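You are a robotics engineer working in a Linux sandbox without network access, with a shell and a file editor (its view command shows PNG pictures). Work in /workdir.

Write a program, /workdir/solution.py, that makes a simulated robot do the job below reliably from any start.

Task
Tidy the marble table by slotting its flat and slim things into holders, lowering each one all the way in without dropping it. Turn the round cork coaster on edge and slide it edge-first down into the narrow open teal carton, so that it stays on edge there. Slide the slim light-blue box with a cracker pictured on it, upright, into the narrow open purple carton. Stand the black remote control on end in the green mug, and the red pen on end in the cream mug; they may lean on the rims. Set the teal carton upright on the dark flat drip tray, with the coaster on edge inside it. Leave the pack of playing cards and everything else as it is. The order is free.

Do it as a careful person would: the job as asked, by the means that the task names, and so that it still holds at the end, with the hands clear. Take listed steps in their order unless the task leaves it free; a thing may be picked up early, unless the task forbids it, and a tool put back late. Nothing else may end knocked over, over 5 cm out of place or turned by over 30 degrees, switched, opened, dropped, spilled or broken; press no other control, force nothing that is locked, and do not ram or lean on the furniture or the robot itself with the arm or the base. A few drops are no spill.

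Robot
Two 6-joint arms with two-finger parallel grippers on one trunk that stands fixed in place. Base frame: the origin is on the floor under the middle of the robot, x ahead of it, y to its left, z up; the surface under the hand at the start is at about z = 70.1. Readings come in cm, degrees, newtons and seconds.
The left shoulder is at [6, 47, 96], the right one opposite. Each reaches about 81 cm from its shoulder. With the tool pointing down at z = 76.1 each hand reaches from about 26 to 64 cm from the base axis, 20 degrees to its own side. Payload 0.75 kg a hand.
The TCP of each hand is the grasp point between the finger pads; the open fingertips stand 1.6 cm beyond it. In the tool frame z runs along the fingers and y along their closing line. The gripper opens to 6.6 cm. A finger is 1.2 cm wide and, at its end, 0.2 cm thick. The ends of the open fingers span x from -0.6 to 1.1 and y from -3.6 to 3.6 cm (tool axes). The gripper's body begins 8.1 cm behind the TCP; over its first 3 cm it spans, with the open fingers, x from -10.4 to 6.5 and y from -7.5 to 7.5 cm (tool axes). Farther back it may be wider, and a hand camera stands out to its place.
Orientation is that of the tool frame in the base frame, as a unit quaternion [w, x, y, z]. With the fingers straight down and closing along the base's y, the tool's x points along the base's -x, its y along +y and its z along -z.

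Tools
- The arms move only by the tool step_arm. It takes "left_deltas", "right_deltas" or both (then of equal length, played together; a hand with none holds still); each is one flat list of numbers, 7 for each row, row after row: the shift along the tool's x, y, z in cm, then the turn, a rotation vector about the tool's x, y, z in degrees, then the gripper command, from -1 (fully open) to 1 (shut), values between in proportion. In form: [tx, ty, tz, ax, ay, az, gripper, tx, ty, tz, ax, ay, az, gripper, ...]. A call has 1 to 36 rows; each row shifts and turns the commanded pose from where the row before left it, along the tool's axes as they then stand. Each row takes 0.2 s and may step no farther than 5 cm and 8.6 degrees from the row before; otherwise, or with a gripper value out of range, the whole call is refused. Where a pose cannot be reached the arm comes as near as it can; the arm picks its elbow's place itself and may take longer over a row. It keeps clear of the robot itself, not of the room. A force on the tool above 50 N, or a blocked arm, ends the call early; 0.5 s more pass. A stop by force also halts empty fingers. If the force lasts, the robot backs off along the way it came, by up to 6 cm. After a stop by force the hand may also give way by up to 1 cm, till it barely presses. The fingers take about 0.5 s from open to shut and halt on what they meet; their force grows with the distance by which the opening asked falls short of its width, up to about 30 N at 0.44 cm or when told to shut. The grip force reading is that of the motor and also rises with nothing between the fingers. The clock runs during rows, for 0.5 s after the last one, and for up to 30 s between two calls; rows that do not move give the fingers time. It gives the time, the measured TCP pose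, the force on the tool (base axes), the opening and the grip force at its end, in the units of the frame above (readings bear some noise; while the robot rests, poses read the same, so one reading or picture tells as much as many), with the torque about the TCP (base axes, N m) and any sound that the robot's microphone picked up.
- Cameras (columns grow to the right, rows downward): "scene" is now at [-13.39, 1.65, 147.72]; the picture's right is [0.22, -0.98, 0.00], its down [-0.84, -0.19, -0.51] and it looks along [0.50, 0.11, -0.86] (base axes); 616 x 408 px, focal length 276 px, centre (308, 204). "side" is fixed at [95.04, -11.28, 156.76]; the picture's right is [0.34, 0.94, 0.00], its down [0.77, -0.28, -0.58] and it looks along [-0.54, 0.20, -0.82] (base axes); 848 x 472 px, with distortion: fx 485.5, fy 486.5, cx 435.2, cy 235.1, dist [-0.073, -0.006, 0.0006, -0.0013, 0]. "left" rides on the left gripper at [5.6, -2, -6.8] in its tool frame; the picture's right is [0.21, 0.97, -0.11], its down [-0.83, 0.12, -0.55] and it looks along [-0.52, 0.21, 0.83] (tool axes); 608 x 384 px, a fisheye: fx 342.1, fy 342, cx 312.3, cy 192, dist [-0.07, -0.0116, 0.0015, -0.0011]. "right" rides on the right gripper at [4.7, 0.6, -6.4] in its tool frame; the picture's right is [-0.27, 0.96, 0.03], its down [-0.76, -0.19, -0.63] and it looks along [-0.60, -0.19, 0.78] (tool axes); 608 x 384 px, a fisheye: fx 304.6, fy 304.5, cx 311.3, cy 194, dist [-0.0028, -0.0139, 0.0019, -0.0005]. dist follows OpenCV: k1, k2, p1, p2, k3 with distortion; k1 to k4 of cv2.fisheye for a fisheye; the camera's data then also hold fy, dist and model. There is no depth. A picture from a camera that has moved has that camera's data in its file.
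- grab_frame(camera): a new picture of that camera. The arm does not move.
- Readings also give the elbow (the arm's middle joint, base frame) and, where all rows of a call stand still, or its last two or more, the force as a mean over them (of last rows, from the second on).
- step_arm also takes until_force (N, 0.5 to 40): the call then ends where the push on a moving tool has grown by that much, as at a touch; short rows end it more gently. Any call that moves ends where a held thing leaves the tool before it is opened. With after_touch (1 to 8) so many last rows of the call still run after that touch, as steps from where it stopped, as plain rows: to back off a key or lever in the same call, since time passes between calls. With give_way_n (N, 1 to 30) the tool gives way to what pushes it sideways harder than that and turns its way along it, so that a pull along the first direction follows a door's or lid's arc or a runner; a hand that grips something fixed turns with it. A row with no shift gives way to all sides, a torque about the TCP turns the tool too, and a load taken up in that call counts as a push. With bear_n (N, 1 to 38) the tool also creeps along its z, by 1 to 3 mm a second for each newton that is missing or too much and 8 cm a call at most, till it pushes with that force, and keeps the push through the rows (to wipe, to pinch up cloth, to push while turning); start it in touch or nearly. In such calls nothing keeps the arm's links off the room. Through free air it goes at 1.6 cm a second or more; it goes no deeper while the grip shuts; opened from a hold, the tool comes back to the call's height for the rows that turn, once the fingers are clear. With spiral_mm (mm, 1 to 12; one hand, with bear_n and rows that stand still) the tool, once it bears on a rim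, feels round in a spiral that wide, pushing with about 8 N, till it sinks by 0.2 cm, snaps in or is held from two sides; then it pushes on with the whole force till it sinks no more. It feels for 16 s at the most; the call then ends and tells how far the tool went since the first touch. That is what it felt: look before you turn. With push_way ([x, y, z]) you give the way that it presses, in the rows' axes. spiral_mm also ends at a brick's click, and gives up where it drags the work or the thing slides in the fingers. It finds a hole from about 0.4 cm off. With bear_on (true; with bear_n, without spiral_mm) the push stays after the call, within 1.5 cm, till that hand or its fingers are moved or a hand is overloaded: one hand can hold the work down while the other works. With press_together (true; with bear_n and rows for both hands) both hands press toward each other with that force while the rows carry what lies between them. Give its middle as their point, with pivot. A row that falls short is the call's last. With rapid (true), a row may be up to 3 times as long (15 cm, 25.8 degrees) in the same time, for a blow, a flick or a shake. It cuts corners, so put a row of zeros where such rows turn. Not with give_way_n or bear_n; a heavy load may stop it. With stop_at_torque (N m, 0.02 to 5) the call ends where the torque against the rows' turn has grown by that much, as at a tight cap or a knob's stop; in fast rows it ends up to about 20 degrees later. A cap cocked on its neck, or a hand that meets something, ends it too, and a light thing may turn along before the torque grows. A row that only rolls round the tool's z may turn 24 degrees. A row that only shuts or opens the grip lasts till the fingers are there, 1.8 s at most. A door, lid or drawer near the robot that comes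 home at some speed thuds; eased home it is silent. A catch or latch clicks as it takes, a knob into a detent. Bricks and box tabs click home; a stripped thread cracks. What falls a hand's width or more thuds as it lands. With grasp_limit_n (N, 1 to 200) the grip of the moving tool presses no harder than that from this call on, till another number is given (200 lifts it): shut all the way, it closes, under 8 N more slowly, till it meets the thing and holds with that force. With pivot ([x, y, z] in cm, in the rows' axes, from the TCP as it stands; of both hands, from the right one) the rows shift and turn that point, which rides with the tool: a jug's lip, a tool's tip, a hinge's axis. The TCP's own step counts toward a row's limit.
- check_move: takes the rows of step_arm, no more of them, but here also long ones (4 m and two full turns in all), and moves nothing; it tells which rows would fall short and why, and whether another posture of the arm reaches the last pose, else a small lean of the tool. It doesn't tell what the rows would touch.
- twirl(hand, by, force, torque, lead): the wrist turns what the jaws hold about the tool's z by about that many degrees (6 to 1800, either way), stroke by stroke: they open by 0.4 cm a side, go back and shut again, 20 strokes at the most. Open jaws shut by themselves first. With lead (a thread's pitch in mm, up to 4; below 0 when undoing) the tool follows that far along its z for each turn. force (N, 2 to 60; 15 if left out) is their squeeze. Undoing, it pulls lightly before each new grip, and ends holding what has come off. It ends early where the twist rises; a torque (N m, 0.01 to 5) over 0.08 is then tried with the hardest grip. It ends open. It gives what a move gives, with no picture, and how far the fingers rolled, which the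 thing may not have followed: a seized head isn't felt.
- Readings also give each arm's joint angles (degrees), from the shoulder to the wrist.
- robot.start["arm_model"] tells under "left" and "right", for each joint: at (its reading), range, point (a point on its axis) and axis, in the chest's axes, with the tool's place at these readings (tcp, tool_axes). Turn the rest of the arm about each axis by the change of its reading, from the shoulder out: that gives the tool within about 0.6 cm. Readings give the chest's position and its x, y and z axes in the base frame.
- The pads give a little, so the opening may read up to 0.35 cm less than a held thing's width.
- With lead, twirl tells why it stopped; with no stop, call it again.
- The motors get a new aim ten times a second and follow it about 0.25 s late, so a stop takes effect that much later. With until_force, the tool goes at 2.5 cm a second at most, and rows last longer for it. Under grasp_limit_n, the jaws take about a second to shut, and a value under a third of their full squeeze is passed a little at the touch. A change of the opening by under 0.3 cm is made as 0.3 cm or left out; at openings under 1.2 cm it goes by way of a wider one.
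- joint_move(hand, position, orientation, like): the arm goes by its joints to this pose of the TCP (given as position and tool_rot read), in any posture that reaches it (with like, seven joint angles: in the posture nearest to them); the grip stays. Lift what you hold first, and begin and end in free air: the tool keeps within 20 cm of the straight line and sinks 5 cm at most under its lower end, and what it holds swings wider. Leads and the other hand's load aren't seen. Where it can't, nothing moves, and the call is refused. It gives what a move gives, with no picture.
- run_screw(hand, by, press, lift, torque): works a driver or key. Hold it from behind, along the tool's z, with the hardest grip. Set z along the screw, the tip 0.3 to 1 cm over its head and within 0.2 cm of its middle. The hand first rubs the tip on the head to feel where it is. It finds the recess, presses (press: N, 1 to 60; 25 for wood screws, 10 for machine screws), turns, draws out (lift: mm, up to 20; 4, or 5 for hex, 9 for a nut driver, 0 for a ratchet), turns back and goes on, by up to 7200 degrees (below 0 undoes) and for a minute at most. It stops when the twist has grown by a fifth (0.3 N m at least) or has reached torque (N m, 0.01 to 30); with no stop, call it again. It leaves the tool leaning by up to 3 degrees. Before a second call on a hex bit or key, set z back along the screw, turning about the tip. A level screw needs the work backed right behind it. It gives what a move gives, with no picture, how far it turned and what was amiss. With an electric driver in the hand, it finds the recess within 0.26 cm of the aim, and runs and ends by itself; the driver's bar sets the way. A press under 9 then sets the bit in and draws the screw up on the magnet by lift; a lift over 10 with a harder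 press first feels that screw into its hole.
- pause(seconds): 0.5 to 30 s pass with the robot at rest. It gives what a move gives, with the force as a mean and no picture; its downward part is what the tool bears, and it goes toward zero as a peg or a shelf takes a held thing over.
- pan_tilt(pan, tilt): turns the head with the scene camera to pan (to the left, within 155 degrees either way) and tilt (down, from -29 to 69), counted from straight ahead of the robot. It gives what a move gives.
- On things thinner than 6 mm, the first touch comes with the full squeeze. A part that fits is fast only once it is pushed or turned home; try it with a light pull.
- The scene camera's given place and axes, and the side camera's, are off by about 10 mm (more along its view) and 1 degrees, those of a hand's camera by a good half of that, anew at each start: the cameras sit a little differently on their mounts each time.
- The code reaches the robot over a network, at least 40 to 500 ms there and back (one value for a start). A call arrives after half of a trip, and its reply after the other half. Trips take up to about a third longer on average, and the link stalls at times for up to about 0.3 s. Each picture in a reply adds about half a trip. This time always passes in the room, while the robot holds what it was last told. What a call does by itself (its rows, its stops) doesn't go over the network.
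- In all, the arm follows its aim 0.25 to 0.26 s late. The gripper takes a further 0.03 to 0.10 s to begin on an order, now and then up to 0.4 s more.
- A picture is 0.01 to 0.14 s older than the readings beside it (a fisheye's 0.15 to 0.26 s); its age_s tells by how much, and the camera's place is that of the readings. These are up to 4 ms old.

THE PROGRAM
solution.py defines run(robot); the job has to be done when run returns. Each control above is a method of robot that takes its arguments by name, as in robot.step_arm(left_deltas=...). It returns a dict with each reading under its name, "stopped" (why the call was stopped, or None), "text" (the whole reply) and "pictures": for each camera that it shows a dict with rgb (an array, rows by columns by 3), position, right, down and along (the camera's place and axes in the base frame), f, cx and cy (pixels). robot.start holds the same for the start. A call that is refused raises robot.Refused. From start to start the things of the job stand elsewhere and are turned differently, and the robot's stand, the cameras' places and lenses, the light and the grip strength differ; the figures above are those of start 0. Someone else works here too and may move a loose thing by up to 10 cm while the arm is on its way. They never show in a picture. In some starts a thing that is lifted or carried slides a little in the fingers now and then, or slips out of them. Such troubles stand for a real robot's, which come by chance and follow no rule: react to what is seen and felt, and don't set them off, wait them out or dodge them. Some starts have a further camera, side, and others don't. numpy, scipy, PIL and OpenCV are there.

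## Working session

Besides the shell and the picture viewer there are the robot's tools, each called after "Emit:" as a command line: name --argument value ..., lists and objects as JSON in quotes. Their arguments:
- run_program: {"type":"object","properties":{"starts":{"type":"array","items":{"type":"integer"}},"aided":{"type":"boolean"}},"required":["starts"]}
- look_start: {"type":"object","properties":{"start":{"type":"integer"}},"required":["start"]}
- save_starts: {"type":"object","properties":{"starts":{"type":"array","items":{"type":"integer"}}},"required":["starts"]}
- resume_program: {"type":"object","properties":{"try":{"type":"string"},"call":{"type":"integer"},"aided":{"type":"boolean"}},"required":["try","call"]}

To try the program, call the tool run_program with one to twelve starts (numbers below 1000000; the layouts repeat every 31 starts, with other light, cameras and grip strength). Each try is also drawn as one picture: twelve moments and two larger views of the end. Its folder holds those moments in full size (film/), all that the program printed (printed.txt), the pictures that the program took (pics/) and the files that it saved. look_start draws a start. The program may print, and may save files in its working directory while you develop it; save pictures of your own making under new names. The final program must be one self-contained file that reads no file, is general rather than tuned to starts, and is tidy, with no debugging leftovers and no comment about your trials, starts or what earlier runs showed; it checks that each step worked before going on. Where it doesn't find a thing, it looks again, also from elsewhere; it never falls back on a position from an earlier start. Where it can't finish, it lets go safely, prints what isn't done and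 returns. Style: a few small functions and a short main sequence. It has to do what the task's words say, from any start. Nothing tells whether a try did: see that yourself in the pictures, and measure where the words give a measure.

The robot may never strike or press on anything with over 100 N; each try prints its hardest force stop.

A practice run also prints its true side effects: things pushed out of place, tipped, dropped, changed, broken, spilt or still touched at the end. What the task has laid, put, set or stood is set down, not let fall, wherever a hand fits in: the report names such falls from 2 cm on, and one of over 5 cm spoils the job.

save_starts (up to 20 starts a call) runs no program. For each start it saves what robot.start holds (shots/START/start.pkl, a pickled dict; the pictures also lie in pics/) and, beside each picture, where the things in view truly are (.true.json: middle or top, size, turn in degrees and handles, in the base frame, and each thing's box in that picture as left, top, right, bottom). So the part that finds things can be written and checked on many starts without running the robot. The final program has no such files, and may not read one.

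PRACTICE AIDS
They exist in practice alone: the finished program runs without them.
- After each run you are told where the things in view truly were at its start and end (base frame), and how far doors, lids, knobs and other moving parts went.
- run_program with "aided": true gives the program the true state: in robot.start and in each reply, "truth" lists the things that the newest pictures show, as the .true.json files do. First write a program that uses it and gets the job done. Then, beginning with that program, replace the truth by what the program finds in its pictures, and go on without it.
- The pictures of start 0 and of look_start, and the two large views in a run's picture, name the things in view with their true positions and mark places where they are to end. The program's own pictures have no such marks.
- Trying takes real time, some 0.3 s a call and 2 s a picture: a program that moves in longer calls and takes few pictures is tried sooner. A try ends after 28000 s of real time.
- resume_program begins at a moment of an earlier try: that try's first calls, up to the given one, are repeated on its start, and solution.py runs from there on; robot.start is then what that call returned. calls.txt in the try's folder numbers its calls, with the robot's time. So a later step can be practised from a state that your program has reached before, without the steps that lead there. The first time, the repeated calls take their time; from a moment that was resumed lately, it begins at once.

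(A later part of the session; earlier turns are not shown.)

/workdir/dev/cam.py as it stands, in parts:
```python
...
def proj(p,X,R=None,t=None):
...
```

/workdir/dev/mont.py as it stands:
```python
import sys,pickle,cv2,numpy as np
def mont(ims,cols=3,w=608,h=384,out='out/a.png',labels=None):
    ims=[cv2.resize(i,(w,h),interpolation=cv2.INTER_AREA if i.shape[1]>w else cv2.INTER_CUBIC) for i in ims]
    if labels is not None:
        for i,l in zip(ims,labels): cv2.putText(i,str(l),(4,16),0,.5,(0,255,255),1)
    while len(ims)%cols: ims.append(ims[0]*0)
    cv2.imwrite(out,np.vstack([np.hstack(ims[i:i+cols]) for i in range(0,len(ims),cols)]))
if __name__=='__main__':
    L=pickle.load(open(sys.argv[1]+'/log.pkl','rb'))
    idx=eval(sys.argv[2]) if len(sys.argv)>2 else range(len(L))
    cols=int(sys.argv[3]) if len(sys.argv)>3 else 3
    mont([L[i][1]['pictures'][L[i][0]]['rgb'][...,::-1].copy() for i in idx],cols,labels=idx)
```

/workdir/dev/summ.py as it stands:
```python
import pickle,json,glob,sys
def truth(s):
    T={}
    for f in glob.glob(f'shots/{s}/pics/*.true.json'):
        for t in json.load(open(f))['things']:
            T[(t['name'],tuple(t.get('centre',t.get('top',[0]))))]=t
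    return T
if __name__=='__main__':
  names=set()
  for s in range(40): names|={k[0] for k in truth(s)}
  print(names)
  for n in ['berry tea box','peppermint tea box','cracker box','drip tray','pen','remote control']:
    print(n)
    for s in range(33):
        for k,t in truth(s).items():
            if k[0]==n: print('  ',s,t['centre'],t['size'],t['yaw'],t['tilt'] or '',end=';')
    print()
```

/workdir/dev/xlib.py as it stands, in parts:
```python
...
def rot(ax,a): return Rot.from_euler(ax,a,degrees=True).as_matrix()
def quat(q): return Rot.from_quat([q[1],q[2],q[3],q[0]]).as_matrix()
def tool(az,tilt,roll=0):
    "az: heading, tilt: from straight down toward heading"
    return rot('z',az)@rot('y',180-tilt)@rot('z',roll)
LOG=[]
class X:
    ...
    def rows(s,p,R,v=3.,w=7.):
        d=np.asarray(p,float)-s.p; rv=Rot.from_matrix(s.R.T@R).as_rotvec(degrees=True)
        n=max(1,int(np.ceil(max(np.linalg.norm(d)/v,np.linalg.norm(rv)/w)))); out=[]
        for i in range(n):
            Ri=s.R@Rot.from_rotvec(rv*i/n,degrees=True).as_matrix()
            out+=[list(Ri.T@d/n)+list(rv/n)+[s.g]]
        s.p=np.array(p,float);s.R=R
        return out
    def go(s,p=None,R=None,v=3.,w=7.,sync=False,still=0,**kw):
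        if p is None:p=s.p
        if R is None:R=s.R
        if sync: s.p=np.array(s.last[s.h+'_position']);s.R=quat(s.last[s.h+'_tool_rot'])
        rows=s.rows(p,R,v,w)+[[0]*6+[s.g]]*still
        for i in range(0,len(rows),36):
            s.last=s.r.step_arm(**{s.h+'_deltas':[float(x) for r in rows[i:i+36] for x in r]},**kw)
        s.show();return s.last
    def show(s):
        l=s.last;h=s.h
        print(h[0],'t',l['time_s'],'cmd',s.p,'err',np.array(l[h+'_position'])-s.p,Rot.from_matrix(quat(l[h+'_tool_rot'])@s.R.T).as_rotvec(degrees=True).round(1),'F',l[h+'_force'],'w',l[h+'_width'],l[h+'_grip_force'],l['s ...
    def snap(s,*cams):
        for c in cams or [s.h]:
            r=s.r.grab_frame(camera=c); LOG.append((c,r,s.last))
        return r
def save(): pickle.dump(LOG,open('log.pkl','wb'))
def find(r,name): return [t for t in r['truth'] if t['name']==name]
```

View /workdir/out/a.png

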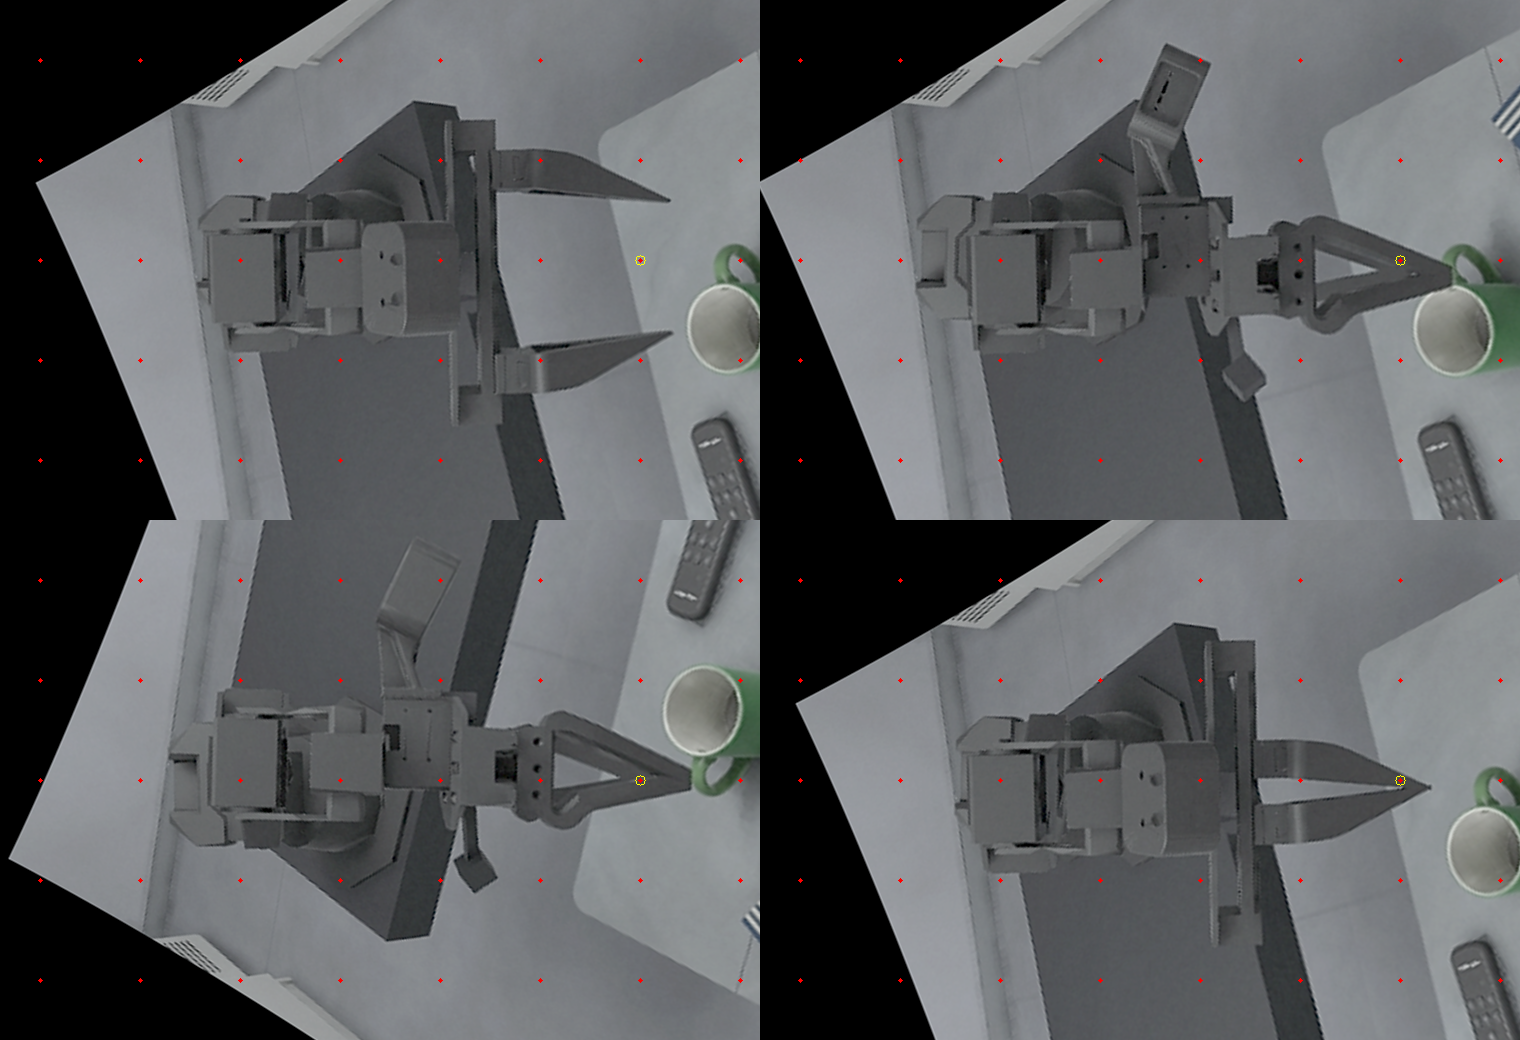

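View /workdir/out/b.png

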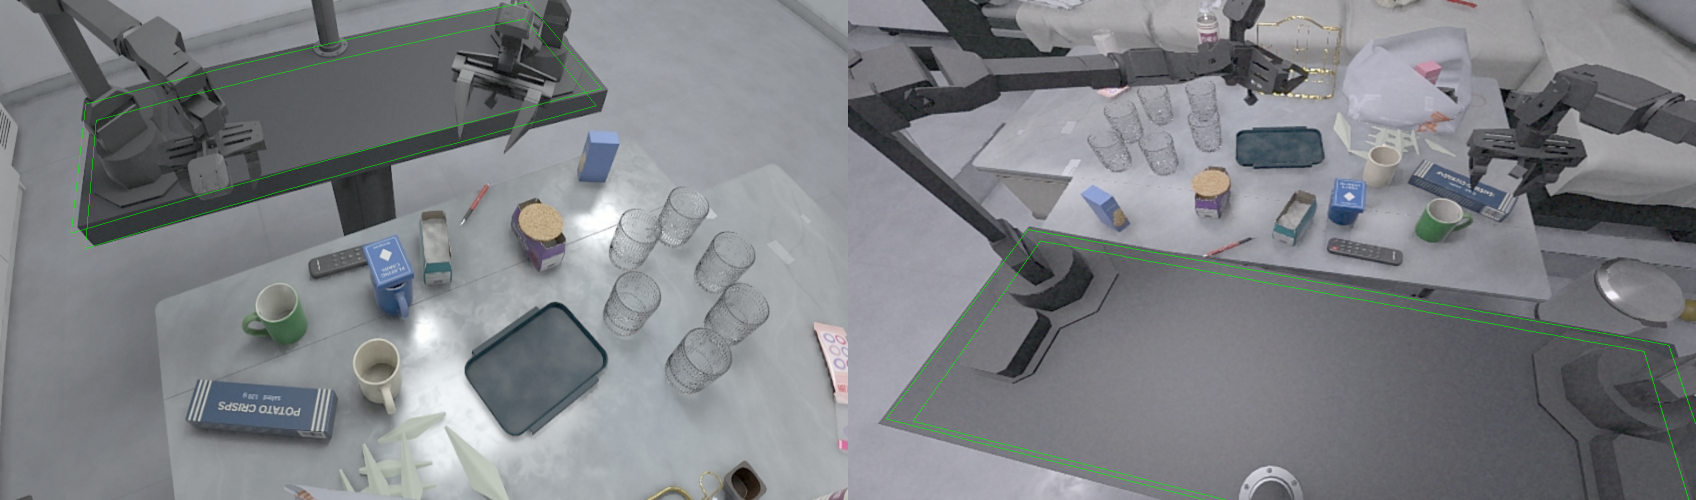

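```bash
cd /workdir; cat >> dev/xlib.py <<'E'
SH={'left':np.array([6.,47,96]),'right':np.array([6.,-47,96])}
def joints(l,h):
    q=np.array(l[h+'_joint angles'])[[0,1,3,4,5,6]]
    return q*([-1,1,1,-1,1,-1] if h=='left' else 1)
def fk(h,q):
    A=rot('z',q[0]);e=SH[h]+A@rot('y',q[1]+11.31)[:,2]*30.594;B=A@rot('y',q[1]+q[2]);w=e+B[:,2]*30
    R=B@rot('z',q[3])@rot('y',q[4])@rot('z',q[5]);return w+R[:,2]*20,R
def ik(h,p,R):
    w=np.asarray(p)-20*R[:,2]-SH[h];r=np.hypot(*w[:2]);d=np.linalg.norm(w)
    if d>60.5:return []
    q0=np.degrees(np.arctan2(w[1],w[0]));b=np.degrees(np.arctan2(r,w[2]))
    a1=np.degrees(np.arccos((30.594**2+d*d-900)/(2*30.594*d)));a2=np.degrees(np.arccos((900+d*d-30.594**2)/(60*d)))
    q1=b-a1-11.31;q2=b+a2-q1
    e=Rot.from_matrix((rot('z',q0)@rot('y',q1+q2)).T@R).as_euler('ZYZ',degrees=True)
    wrap=lambda a:(a+180)%360-180
    return [np.array([q0,q1,q2,*e]),np.array([q0,q1,q2,wrap(e[0]+180),-e[1],wrap(e[2]+180)])]
def jgo(s,p,R,br=0,step=6):
    q0=min(ik(s.h,s.p,s.R),key=lambda q:np.abs(q-joints(s.last,s.h)).sum());q1=ik(s.h,p,R)[br];print('  q',q1.round())
    n=int(np.abs(q1-q0).sum()/step/1.3)+1;rows=[]
    for i in range(1,n+1): rows+=s.rows(*fk(s.h,q0+(q1-q0)*i/n),4.9,8.5)
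    for i in range(0,len(rows),36):
        s.last=s.r.step_arm(**{s.h+'_deltas':[float(x) for r in rows[i:i+36] for x in r]})
    s.show()
def tr(s,*names):
    r=s.snap(s.h,'side')
    for n in names:
        for t in find(r,n): print('     ',n,t['centre'],t['yaw'],t['tilt'],t['foot_top_z'],'in tool',quat(s.last[s.h+'_tool_rot']).T@(np.array(t['centre'])-s.last[s.h+'_position']))
def W(w): return 1-w/3.3
E
cat > dev/x1.py <<'E'
def run(robot):
    L=X(robot,'left');R=X(robot,'right')
    R.go([35,-25,100],tool(0,0))
    # teal: wall pinch
    T=tool(-14,25);g=np.array([39.2,8.2,76.6])+rot('z',-14)@[-.5,2.8,0]
    L.g=W(4);L.go(g+[0,0,8],T);L.go(g,v=1.5);tr(L,'peppermint tea box')
    L.g=1;L.go(still=3,grasp_limit_n=10);tr(L,'peppermint tea box')
    L.go(g+[0,0,8],v=1.5);tr(L,'peppermint tea box')
    T=tool(-45,25);g=np.array([66.5,22,77.4])+rot('z',-45)@[-.5,2.8,0]
    L.go(g+[0,0,6],T);L.go(g,v=1);tr(L,'peppermint tea box')
    L.g=W(2.5);L.go(still=3);L.go(g+[0,0,8]);tr(L,'peppermint tea box')
    # remote
    T=tool(89,45);g=np.array([34.15,-13,71.9])
    jgo(R,g+[0,0,15],T);R.go(g+[0,0,3]);R.go(g,v=1);tr(R,'remote control')
    R.g=1;R.go(still=3);tr(R,'remote control')
    R.go(g+[0,0,25],v=2);tr(R,'remote control')
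    R.go([44.7,-24.4,97],tool(89,-45));tr(R,'remote control')
    c=np.array(find(LOG[-1][1],'remote control')[0]['centre'])
    R.go(R.p+np.r_[[44.7,-24.4]-c[:2],0]);tr(R,'remote control')
    R.go(R.p+[0,0,79.7-c[2]],v=1);tr(R,'remote control')
    R.g=-1;R.go(still=3);R.go(R.p-6*R.R[:,2]);tr(R,'remote control')
    R.go(R.p+[0,-10,15])
    # coaster
    T=tool(70,65,-90);u=rot('z',80)[:,0];g=np.array([43.4,30.2,77.7])-u*3.2-1.6*T[:,2]
    L.g=W(4);L.go([45,15,100],tool(0,0))
    jgo(L,g-4*u+[0,0,15],T);L.go(g-4*u);tr(L,'coaster');L.go(g,v=1);tr(L,'coaster','berry tea box')
    L.g=1;L.go(g+[0,0,2.5],v=.4,grasp_limit_n=25);tr(L,'coaster','berry tea box')
    L.go(g+[0,0,20],v=2);tr(L,'coaster','berry tea box')
    jgo(L,[55,25,97],tool(-45,25));tr(L,'coaster')
    c=np.array(find(LOG[-1][1],'coaster')[0]['centre']);b=np.array(find(LOG[-1][1],'peppermint tea box')[0]['centre'])
    L.go(L.p+b-c+[0,0,11]);tr(L,'coaster');L.go(L.p-[0,0,9.5],v=1);tr(L,'coaster')
    L.g=W(3);L.go(still=3);L.go(L.p+[0,0,8]);tr(L,'coaster','peppermint tea box')
    save()
E
cat dev/xlib.py dev/x1.py > solution.py; python3 -c "
from solution import *
for r in (90,-90): print(ik('left',[42,22,78],tool(70,65,r)))
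print(ik('right',[34,-13,72],tool(89,45)),ik('right',[44.7,-24.4,97],tool(89,-45)),ik('left',[68,24,77],tool(-45,25)))"
```

```text
[array([-54.66,  59.37,  71.59,  48.61,  96.44, -51.32]), array([ -54.66,   59.37,   71.59, -131.39,  -96.44,  128.68])]
[array([-54.66,  59.37,  71.59,  48.61,  96.44, 128.68]), array([ -54.66,   59.37,   71.59, -131.39,  -96.44,  -51.32])]
[array([  35.59,   41.46,  119.54,  106.51,   36.31, -153.81]), array([ 35.59,  41.46, 119.54, -73.49, -36.31,  26.19])] [array([ 43.33,  39.81,  57.96, -33.39, 113.2 , -50.45]), array([  43.33,   39.81,   57.96,  146.61, -113.2 ,  129.55])] [array([-16.9 ,  64.8 ,  41.09, -14.5 ,  52.64,  34.74]), array([ -16.9 ,   64.8 ,   41.09,  165.5 ,  -52.64, -145.26])]
```

```bash
cd /workdir; sed -i 's/tool(70,65,-90)/tool(70,65,90)/' dev/x1.py; cat dev/xlib.py dev/x1.py > solution.py
```

```text
(no output)
```

Emit:
run_program --starts '[0]' --aided true

```text
start 0: the program ran to its end; ended at 91 s after 72 calls; force stops 0; side effects: none; picture: runs/005_start0/film.png
truly, at the start (base frame, cm): remote control middle [34.2, -9.4, 71.0], turned -1.0 degrees; pen middle [29.0, 21.5, 70.6], turned -50.0 degrees; mug top [61.1, -9.9, 70.8], turned 2.0 degrees; coaster middle [43.4, 30.2, 77.7], turned -86.0 degrees; tea carton top [39.2, 8.2, 70.4], turned 166.0 degrees; cracker box middle [30.3, 51.9, 76.2], turned 158.0 degrees; tea carton top [43.4, 30.2, 70.4], turned 4.0 degrees; peppermint tea box middle [39.2, 8.2, 73.8], turned 166.0 degrees; drip tray middle [67.9, 18.5, 70.9], turned -75.0 degrees; pack of cards middle [44.0, -2.9, 80.5], turned -86.0 degrees; berry tea box middle [43.4, 30.2, 73.8], turned 4.0 degrees; mug middle [47.3, -2.6, 74.9], turned 4.0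 degrees; embossed glass middle [52.9, 47.5, 75.5], turned -51.0 degrees; mug middle [44.9, -26.2, 74.9], turned -83.0 degrees; embossed glass middle [65.2, 38.8, 75.5], turned 25.0 degrees; embossed glass middle [51.3, 60.7, 75.5], turned -121.0 degrees
truly, at the end (base frame, cm): remote control middle [44.8, -22.8, 78.9], turned -4.0 degrees; pen middle [29.0, 21.5, 70.6], turned -50.0 degrees; mug top [61.1, -9.9, 70.8], turned 2.0 degrees; coaster middle [68.0, 22.8, 75.2], turned 54.0 degrees; tea carton top [66.7, 21.9, 70.7], turned 137.0 degrees; cracker box middle [30.3, 51.9, 76.2], turned 158.0 degrees; peppermint tea box middle [66.7, 21.9, 74.1], turned 137.0 degrees; drip tray middle [67.9, 18.5, 70.9], turned -75.0 degrees; embossed glass middle [65.2, 38.8, 75.5], turned 25.0 degrees; berry tea box middle [43.3, 29.6, 73.8], turned 2.0 degrees; mug middle [44.9, -26.1, 74.9], turned -83.0 degrees; embossed glass middle [79.1, 44.4, 75.5], turned 112.0 degrees; embossed glass middle [52.9, 47.5, 75.5], turned -51.0 degrees; folded paper middle [79.9, 1.5, 70.7], its own corners [[72.3, -1.5, 70.2], [82.9, -0.2, 70.2], [81.2, 4.7, 70.2], [72.1, -1.0, 70.2]], 100% lying open; crisp box middle [59.7, -31.1, 72.2], turned -113.0 degrees; pack of cards middle [44.0, -2.9, 80.5], turned -86.0 degrees
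truly, parts that move: tea box flap turns from 0 (shut) to 160 (open) degrees: 85.3 at the start, 85.3 to 85.3 on the way, 85.3 at the end
] err [-0.   -0.07  0.38] [ 0.7 -0.3 -0.3] F [-21.8, -23.8, 0.8] w 6.59 0.0 
      remote control [44.8, -22.8, 78.9] -4.0 117 [70.7, 87.1] in tool [-2.47 -0.2   9.07]
r t 57.7 cmd [ 44.67 -28.16 101.74] err [ 0.23  0.36 -1.04] [ 0.   0.7 -0. ] F [19.7, 17.3, 2.5] w 6.59 0.0 
l t 60.4 cmd [ 45.  15. 100.] err [ 0.34  0.12 -1.85] [ 1.4  1.5 -0.1] F [-0.5, 0.6, -8.2] w 3.96 0.0 
  q [-55.  41.  74.  51. 107. -39.]
l t 63.9 cmd [41.65 21.75 93.38] err [ 0.28 -0.13  0.44] [-1.4 -0.4  0.4] F [3.7, -3.6, 4.4] w 3.96 0.1 
l t 65.6 cmd [41.65 21.75 78.38] err [0.09 0.12 0.48] [0.4 0.1 0. ] F [-10.6, 15.6, 7.4] w 3.96 0.0 
      coaster [43.4, 30.2, 77.7] -86.0 0 [77.4, 78.0] in tool [1.28 2.44 8.12]
l t 67.7 cmd [42.35 25.69 78.38] err [-0.19  0.18 -1.05] [1.3 0.9 0.1] F [11.4, -15.7, -11.3] w 3.96 0.1 
      coaster [43.4, 30.2, 77.7] -86.0 0 [77.4, 78.0] in tool [0.32 2.17 3.95]
      berry tea box [43.4, 30.2, 73.8] 4.0 0 [70.1, 77.4] in tool [ 0.23 -1.39  5.55]
l t 70.3 cmd [42.35 25.69 80.88] err [ 0.03  0.14 -0.82] [ 1.3  0.3 -0.1] F [3.8, -4.5, -6.1] w 0.65 22.9 
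      coaster [43.6, 29.7, 78.5] -86.0 14 [76.9, 80.1] in tool [0.17 0.21 4.34]
      berry tea box [43.4, 29.9, 73.7] 3.0 0 [70.1, 77.4] in tool [ 0.36 -4.13  6.39]
l t 73.4 cmd [42.35 25.69 98.38] err [ 0.    0.1  -1.48] [ 1.6  1.  -0.1] F [-1.8, 4.1, -8.3] w 0.47 22.4 
      coaster [43.6, 29.4, 94.9] -85.0 24 [92.2, 97.6] in tool [ 0.01 -0.28  4.3 ]
      berry tea box [43.3, 29.6, 73.8] 2.0 0 [70.1, 77.4] in tool [ -0.2  -19.54  12.93]
  q [-20.  22.  81. -12.  55.  30.]
l t 80.5 cmd [55. 25. 97.] err [-0.01 -0.06 -1.5 ] [ 0.9  1.8 -0. ] F [18.2, -6.7, 1.5] w 0.47 22.2 
      coaster [56.2, 23.6, 91.3] 148.0 90 [86.6, 96.0] in tool [-0.01 -0.04  4.57]
l t 82.7 cmd [65.5 23.3 90.8] err [-0.23 -0.2  -0.03] [ 0.   0.4 -0.1] F [-29.9, 9.8, -4.8] w 0.47 22.5 
      coaster [66.6, 21.7, 86.6] 153.0 89 [81.8, 91.4] in tool [-0.01 -0.03  4.6 ]
l t 86.0 cmd [65.5 23.3 81.3] err [ 0.21 -0.22  0.66] [-0.1 -0.2  0.1] F [7.6, -3.1, 5.5] w 0.47 22.3 
      coaster [67.0, 21.7, 77.8] 156.0 89 [72.9, 82.6] in tool [ 0.06 -0.07  4.57]
l t 88.7 cmd [65.5 23.3 81.3] err [ 0.21 -0.23  0.62] [-0.1 -0.2  0.1] F [11.1, -3.0, 1.1] w 2.95 0.0 
l t 90.0 cmd [65.5 23.3 89.3] err [-0.39 -0.06 -2.85] [ 0.8  2.4 -0.3] F [-5.4, 0.9, -8.3] w 2.95 0.0 
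      coaster [68.0, 22.8, 75.2] 54.0 107 [70.5, 79.9] in tool [ 2.17  1.97 11.25]
      peppermint tea box [66.7, 21.9, 74.1] 137.0 0 [70.4, 77.7] in tool [ 2.86  0.44 12.19]
```

```bash
cd /workdir; head -36 runs/005_start0/printed.txt | cut -c1-150; python3 dev/mont.py runs/005_start0 "[0,4,6,10,14,18,20,24,26,28,34,38]"
```

```text
r t 2.0 cmd [ 35. -25. 100.] err [ 0.1   0.27 -0.44] [-0.3  0.9 -0.2] F [12.8, 11.1, 4.3] w 6.59 0.1 
l t 4.5 cmd [39.39 11.04 84.6 ] err [-0.03  0.54  0.15] [0.5 0.3 0.3] F [-8.8, 12.7, 3.4] w 4.0 0.0 
l t 6.4 cmd [39.39 11.04 76.6 ] err [ 0.41 -0.12  0.62] [-0.2 -0.5  0.2] F [1.0, -2.2, 5.1] w 4.0 0.1 
      peppermint tea box [39.2, 8.2, 73.8] 166.0 0 [70.1, 77.4] in tool [ 1.41 -2.78  3.12]
l t 10.9 cmd [39.39 11.04 76.6 ] err [ 0.42 -0.17  0.47] [-0.2 -0.8  0.1] F [2.6, -4.5, 3.6] w 0.25 10.0 
      peppermint tea box [39.1, 7.4, 73.9] 166.0 1 [70.1, 77.6] in tool [ 1.25 -3.54  2.92]
l t 13.3 cmd [39.39 11.04 84.6 ] err [-0.27  0.77 -1.81] [1.9 1.  0.1] F [-1.3, 3.5, -11.1] w 0.25 9.7 
      peppermint tea box [38.5, 8.4, 79.5] 166.0 1 [75.7, 83.3] in tool [ 1.08 -3.55  3.01]
l t 16.8 cmd [68.13 24.33 83.4 ] err [-0.25  0.07 -0.17] [0.3 0.4 0.3] F [-33.0, 9.8, -0.3] w 0.25 10.0 
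l t 18.7 cmd [68.13 24.33 77.4 ] err [ 0.07 -0.09  0.28] [0.2 0.2 0.1] F [0.5, -0.1, 4.6] w 0.25 10.1 
      peppermint tea box [66.7, 21.9, 74.3] 137.0 1 [70.6, 78.0] in tool [ 0.88 -2.72  3.32]
l t 21.4 cmd [68.13 24.33 77.4 ] err [ 0.07 -0.11  0.18] [0.2 0.3 0.1] F [-13.1, 2.8, -0.1] w 2.45 0.0 
l t 22.9 cmd [68.13 24.33 85.4 ] err [-0.5   0.01 -3.02] [ 0.5  2.6 -0.2] F [3.4, -1.7, -8.0] w 2.45 0.0 
      peppermint tea box [66.7, 21.9, 74.1] 137.0 0 [70.4, 77.7] in tool [ 2.25 -2.16  8.1 ]
  q [  35.   16.  122.   74.   36. -114.]
r t 32.8 cmd [ 34.15 -13.    86.9 ] err [0.01 0.32 1.  ] [ 1.1 -0.8  0.3] F [2.7, 2.9, 6.2] w 6.59 0.0 
r t 34.5 cmd [ 34.15 -13.    74.9 ] err [-0.11  0.06  0.65] [ 0.3 -0.3 -0.1] F [-9.0, -6.0, 8.5] w 6.59 0.0 
r t 35.8 cmd [ 34.15 -13.    71.9 ] err [0.01 0.12 0.59] [ 0.3 -0.2 -0.4] F [-8.4, -6.1, 9.2] w 6.59 0.0 
      remote control [34.2, -9.4, 71.0] -1.0 0 [70.1, 71.8] in tool [-1.39  0.05  3.52]
r t 38.0 cmd [ 34.15 -13.    71.9 ] err [0.04 0.2  0.58] [ 0.2 -0.2 -0. ] F [-6.7, -4.2, 5.7] w 4.5 30.0 
      remote control [34.3, -9.4, 71.0] 0.0 0 [70.1, 71.9] in tool [-1.35 -0.04  3.46]
r t 41.9 cmd [ 34.15 -13.    96.9 ] err [-0.34 -0.23 -1.16] [-0.7  1.3  0.1] F [-1.8, 0.2, -11.6] w 4.5 30.5 
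      remote control [33.7, -10.1, 93.7] 0.0 3 [92.5, 95.0] in tool [-0.81  0.11  3.65]
r t 45.8 cmd [ 44.7 -24.4  97. ] err [-0.15 -0.06  0.18] [ 1.2  0.4 -0.4] F [-18.4, -19.1, -6.0] w 4.5 30.1 
      remote control [44.8, -26.4, 94.2] -1.0 91 [85.4, 103.0] in tool [-0.66 -0.32  3.49]
r t 47.2 cmd [ 44.6 -22.4  97. ] err [-0.04 -0.21  0.13] [ 0.8  0.4 -0.2] F [-20.8, -20.3, -5.6] w 4.5 30.2 
      remote control [44.8, -24.5, 94.2] -1.0 91 [85.4, 102.9] in tool [-0.69 -0.3   3.41]
r t 51.5 cmd [ 44.6 -22.4  82.5] err [0.2  0.15 0.7 ] [ 0.8  0.  -0.2] F [-1.2, -1.3, 4.4] w 4.5 30.0 
      remote control [45.1, -24.3, 80.2] -1.0 91 [71.5, 89.0] in tool [-0.62 -0.34  3.58]
r t 53.8 cmd [ 44.6 -22.4  82.5] err [0.18 0.2  0.59] [ 0.9 -0.3 -0.4] F [5.8, 6.1, 3.9] w 6.59 0.1 
r t 55.1 cmd [ 44.67 -18.16  86.74] err [-0.   -0.07  0.38] [ 0.7 -0.3 -0.3] F [-21.8, -23.8, 0.8] w 6.59 0.0 
      remote control [44.8, -22.8, 78.9] -4.0 117 [70.7, 87.1] in tool [-2.47 -0.2   9.07]
r t 57.7 cmd [ 44.67 -28.16 101.74] err [ 0.23  0.36 -1.04] [ 0.   0.7 -0. ] F [19.7, 17.3, 2.5] w 6.59 0.0 
l t 60.4 cmd [ 45.  15. 100.] err [ 0.34  0.12 -1.85] [ 1.4  1.5 -0.1] F [-0.5, 0.6, -8.2] w 3.96 0.0 
  q [-55.  41.  74.  51. 107. -39.]
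l t 63.9 cmd [41.65 21.75 93.38] err [ 0.28 -0.13  0.44] [-1.4 -0.4  0.4] F [3.7, -3.6, 4.4] w 3.96 0.1 
```

View /workdir/out/a.png

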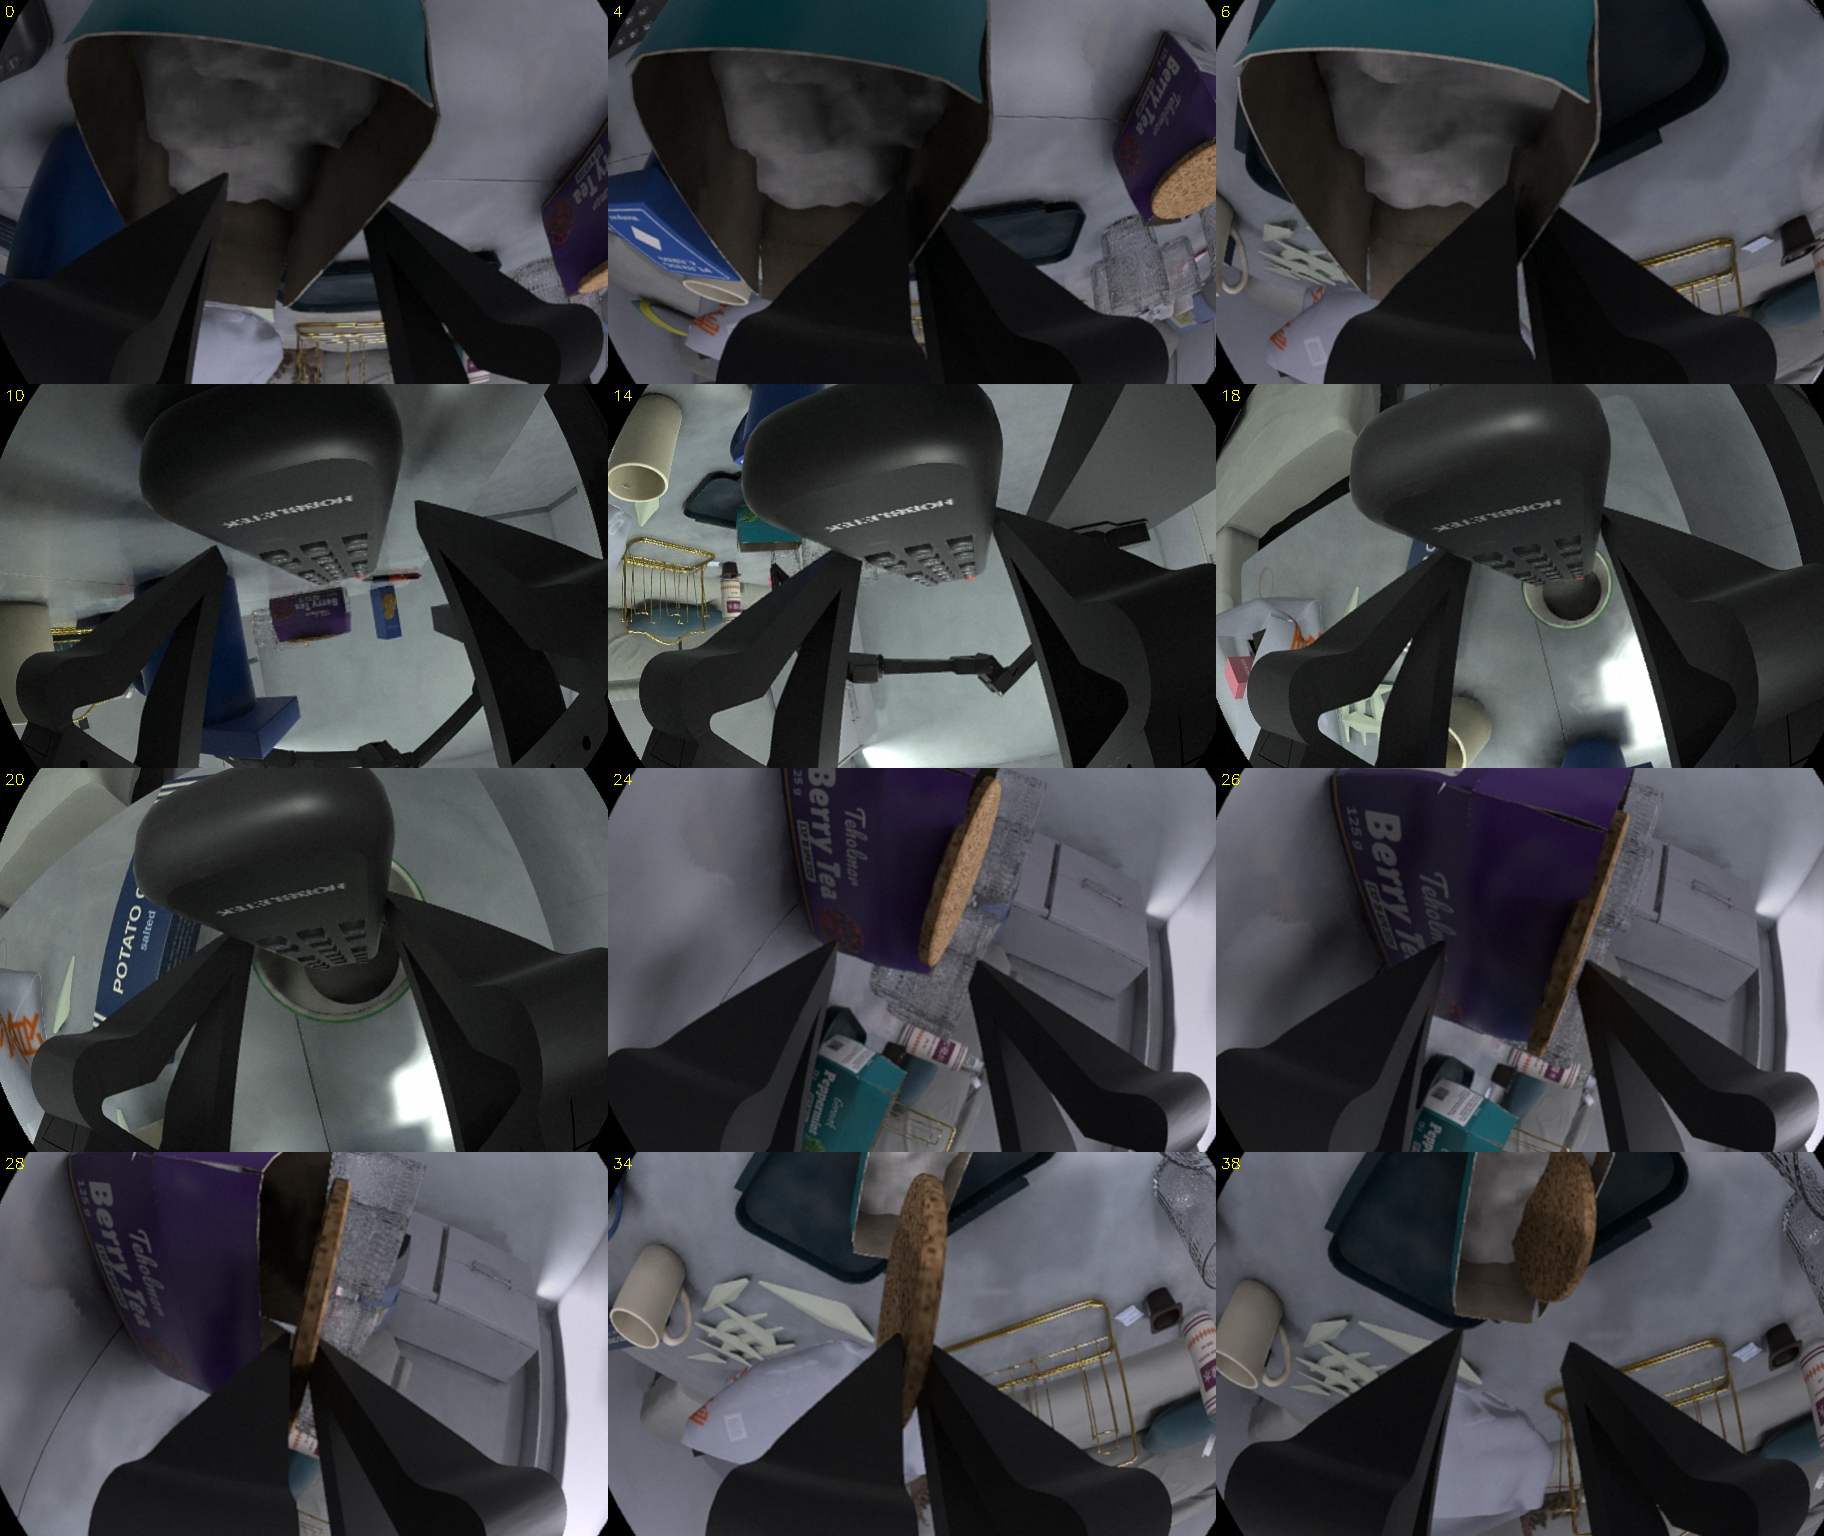

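```bash
cd /workdir; cat > dev/e3.py <<'E'
import sys; sys.path.insert(0,'dev')
from cam import *
import pickle,cv2
from summ import truth
S=300
acc={k:np.zeros((900,900,4)) for k in ('hand','scene')}
for s in range(40):
    d=pickle.load(open(f'shots/{s}/start.pkl','rb'))
    y0=[t for k,t in truth(s).items() if k[0]=='berry tea box'][0]['centre'][1]
    G=np.array([[x,y0+y,70.5] for x in np.arange(22,72,.25) for y in np.arange(-65,30,.25)])
    o=[]
    for c in ('scene','left','right'):
        p=d['pictures'][c];im=cv2.GaussianBlur(p['rgb'].astype(np.float32),(0,0),.8)
        u=proj(p,G).round().astype(int);H,W=im.shape[:2]
        ok=(u[:,0]>=0)&(u[:,0]<W)&(u[:,1]>=0)&(u[:,1]<H)&((G-p['position'])@p['along']>5);u=np.unique(u[ok],axis=0)
        px=im[u[:,1],u[:,0]];l=px.mean(1);g=px[(l>np.percentile(l,55))&(l<np.percentile(l,95))]
        w=np.median(g/g.mean(1,keepdims=True),0)*np.median(g.mean(1));o.append(w.round())
        n=px/w;n=n[n.mean(1)>.25]
        L=np.log(n+.08);a=L[:,0]-L[:,1];b=L[:,2]-L[:,1]
        i=np.clip((450+a*S).astype(int),0,899);j=np.clip((450-b*S).astype(int),0,899)
        np.add.at(acc['scene' if c=='scene' else 'hand'],(j,i),np.c_[n[:,::-1],np.ones(len(n))])
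    if s<14:print(s,*o)
out=[]
for k,A in acc.items():
    A=cv2.GaussianBlur(A,(0,0),1.5)
    col=A[...,:3]/(A[...,:3].max(2,keepdims=True)+1e-6);im=(255*col*np.clip(np.log1p(A[...,3:]*2)/4,0,1)).astype(np.uint8)
    for v in (-1,-.5,0,.5,1):
        cv2.line(im,(int(450+v*S),0),(int(450+v*S),899),(60,60,60));cv2.line(im,(0,int(450+v*S)),(899,int(450+v*S)),(60,60,60))
    out.append(im[100:800])
cv2.imwrite('out/a.png',np.hstack(out))
E
python3 dev/e3.py
```

```text
0 [110. 111. 121.] [ 95.  97. 106.] [103. 111. 110.]
1 [ 80.  95. 111.] [104. 107. 108.] [ 98.  97. 100.]
2 [ 99. 109. 116.] [ 96. 101. 102.] [113. 121. 128.]
3 [115. 112. 114.] [110. 114. 126.] [84. 82. 94.]
4 [103. 111. 110.] [127. 124. 133.] [ 93. 103. 103.]
5 [104. 103. 107.] [109. 106. 104.] [83. 91. 92.]
6 [103. 108. 107.] [117. 113. 120.] [91. 93. 88.]
7 [ 96. 107. 114.] [108. 110. 107.] [ 99.  97. 100.]
8 [113. 120. 123.] [107. 118. 117.] [117. 120. 116.]
9 [105. 110. 110.] [109. 114. 117.] [95. 94. 97.]
10 [104.  99. 105.] [ 96.  98. 102.] [94. 93. 96.]
11 [100. 102. 105.] [115. 109. 121.] [105. 119. 122.]
12 [113. 122. 126.] [119. 130. 125.] [114. 114. 128.]
13 [125. 116. 123.] [103. 108. 105.] [121. 115. 118.]
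```

View /workdir/out/a.png

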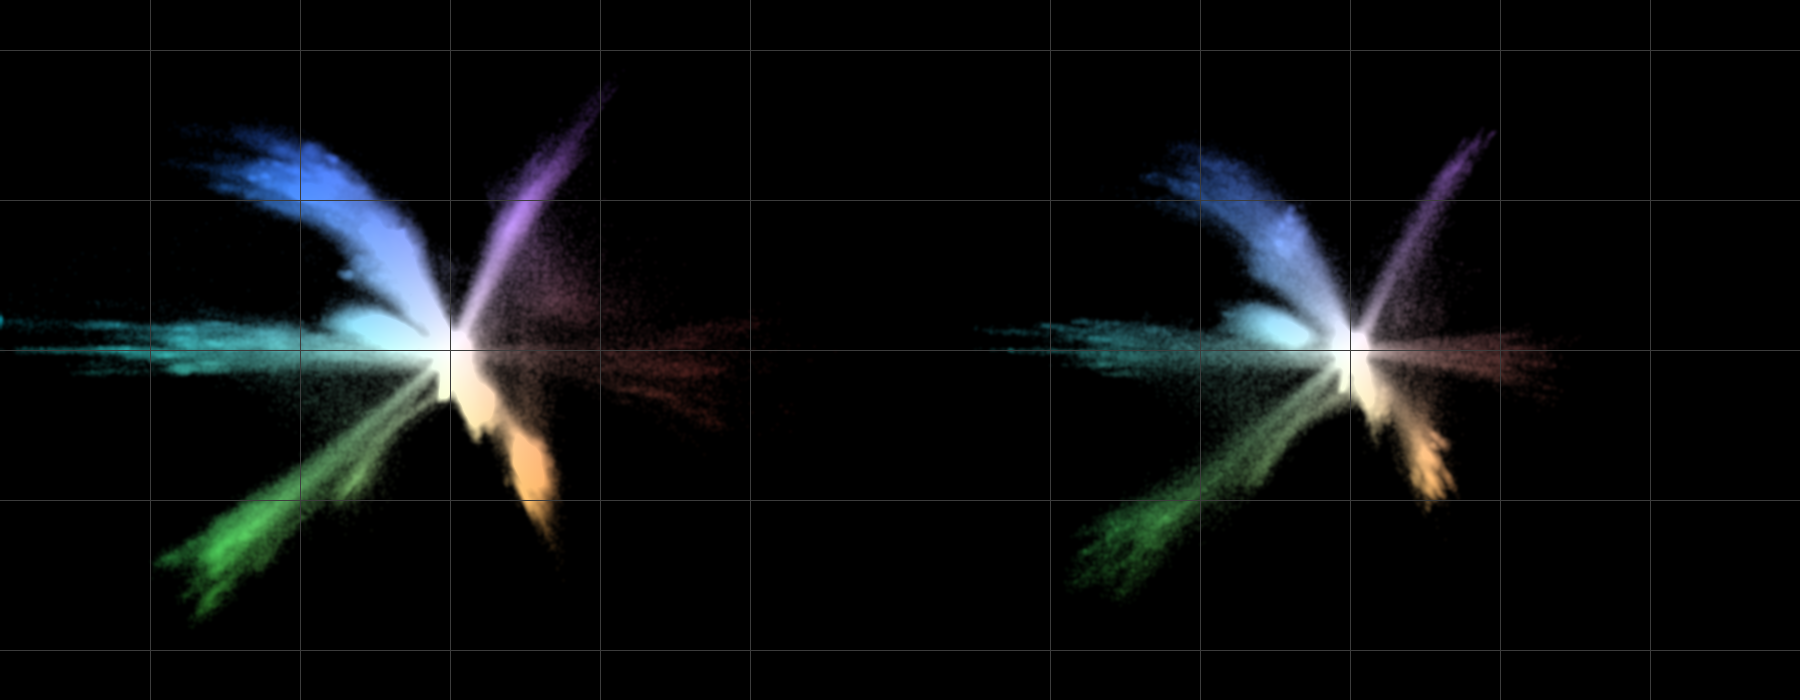

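```bash
cd /workdir; python3 - <<'E'
import sys; sys.path.insert(0,'dev')
from xlib import *
A=[];E=[]
for s in range(40):
    d=pickle.load(open(f'shots/{s}/start.pkl','rb'))
    A.append(np.r_[d['chest position'],d['arm_model']['left']['point'][1],d['arm_model']['right']['point'][1],np.ravel(d['arm_model']['left']['range'])])
    for h in ('left','right'):
        p,R=fk(h,joints(d,h));E.append(p-d[h+'_position'])
print(np.min(A,0),np.max(A,0),np.mean(E,0),np.std(E,0),sep='\n')
E
cat > dev/x1.py <<'E'
def run(robot):
    rng=np.random.default_rng(int(robot.start['left_position'][0]*100))
    A={'left':X(robot,'left'),'right':X(robot,'right')};D=[]
    y0=find(robot.start,'berry tea box')[0]['centre'][1]
    for h,o,sg in (('left','right',1),('right','left',-1)):
        a=A[h];jgo(A[o],[30,-sg*55,105],tool(0,0))
        n=0
        while n<14:
            p=np.array([rng.uniform(28,55),y0+rng.uniform(-35,5)-(15 if sg<0 else 0),rng.uniform(93,101)])
            T=tool(rng.uniform(-180,180),rng.uniform(0,65),rng.uniform(-180,180))
            S=ik(h,p,T)
            if not S:continue
            q=S[0];c=p+T@[5,0,-6.5];d=T@[-.3,0,.95]
            hit=c+d*(73-c[2])/d[2]
            if not(abs(q[3])<160 and 15<q[4]<115 and abs(q[5])<160 and q[1]<62 and q[2]>40 and d[2]<-.4 and 36<hit[0]<52 and -40<hit[1]-y0<3): continue
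            q0=joints(a.last,h)
            if min(fk(h,q0+(q-q0)*t)[0][2] for t in np.linspace(0,1,15))<90: continue
            n+=1
            for k in range(4):
                if k: q=q+rng.uniform(-1,1,6)*[2,2,2,4,4,4]*(1 if k<3 else .4)
                jgo(a,*fk(h,q));D.append((h,q,a.last))
                if k<2:a.snap()
    a.snap('scene');save();pickle.dump(D,open('joints.pkl','wb'))
X.show=lambda s:None
E
sed -i "s/;print('  q',q1.round())//" dev/xlib.py; cat dev/xlib.py dev/x1.py > solution.py
```

```text
[  -0.02   -0.03   95.98    6.     47.      0.      6.    -47.      0.   -175.    175.   -104.     70.      0.      0.      2.    178.   -175.    175.   -105.    126.   -175.    175.  ]
[   0.02    0.02   96.03    6.     47.      0.      6.    -47.      0.   -175.    175.   -104.     70.      0.      0.      2.    178.   -175.    175.   -105.    126.   -175.    175.  ]
[ 0.02  0.01 -0.03]
[0.03 0.03 0.03]
```

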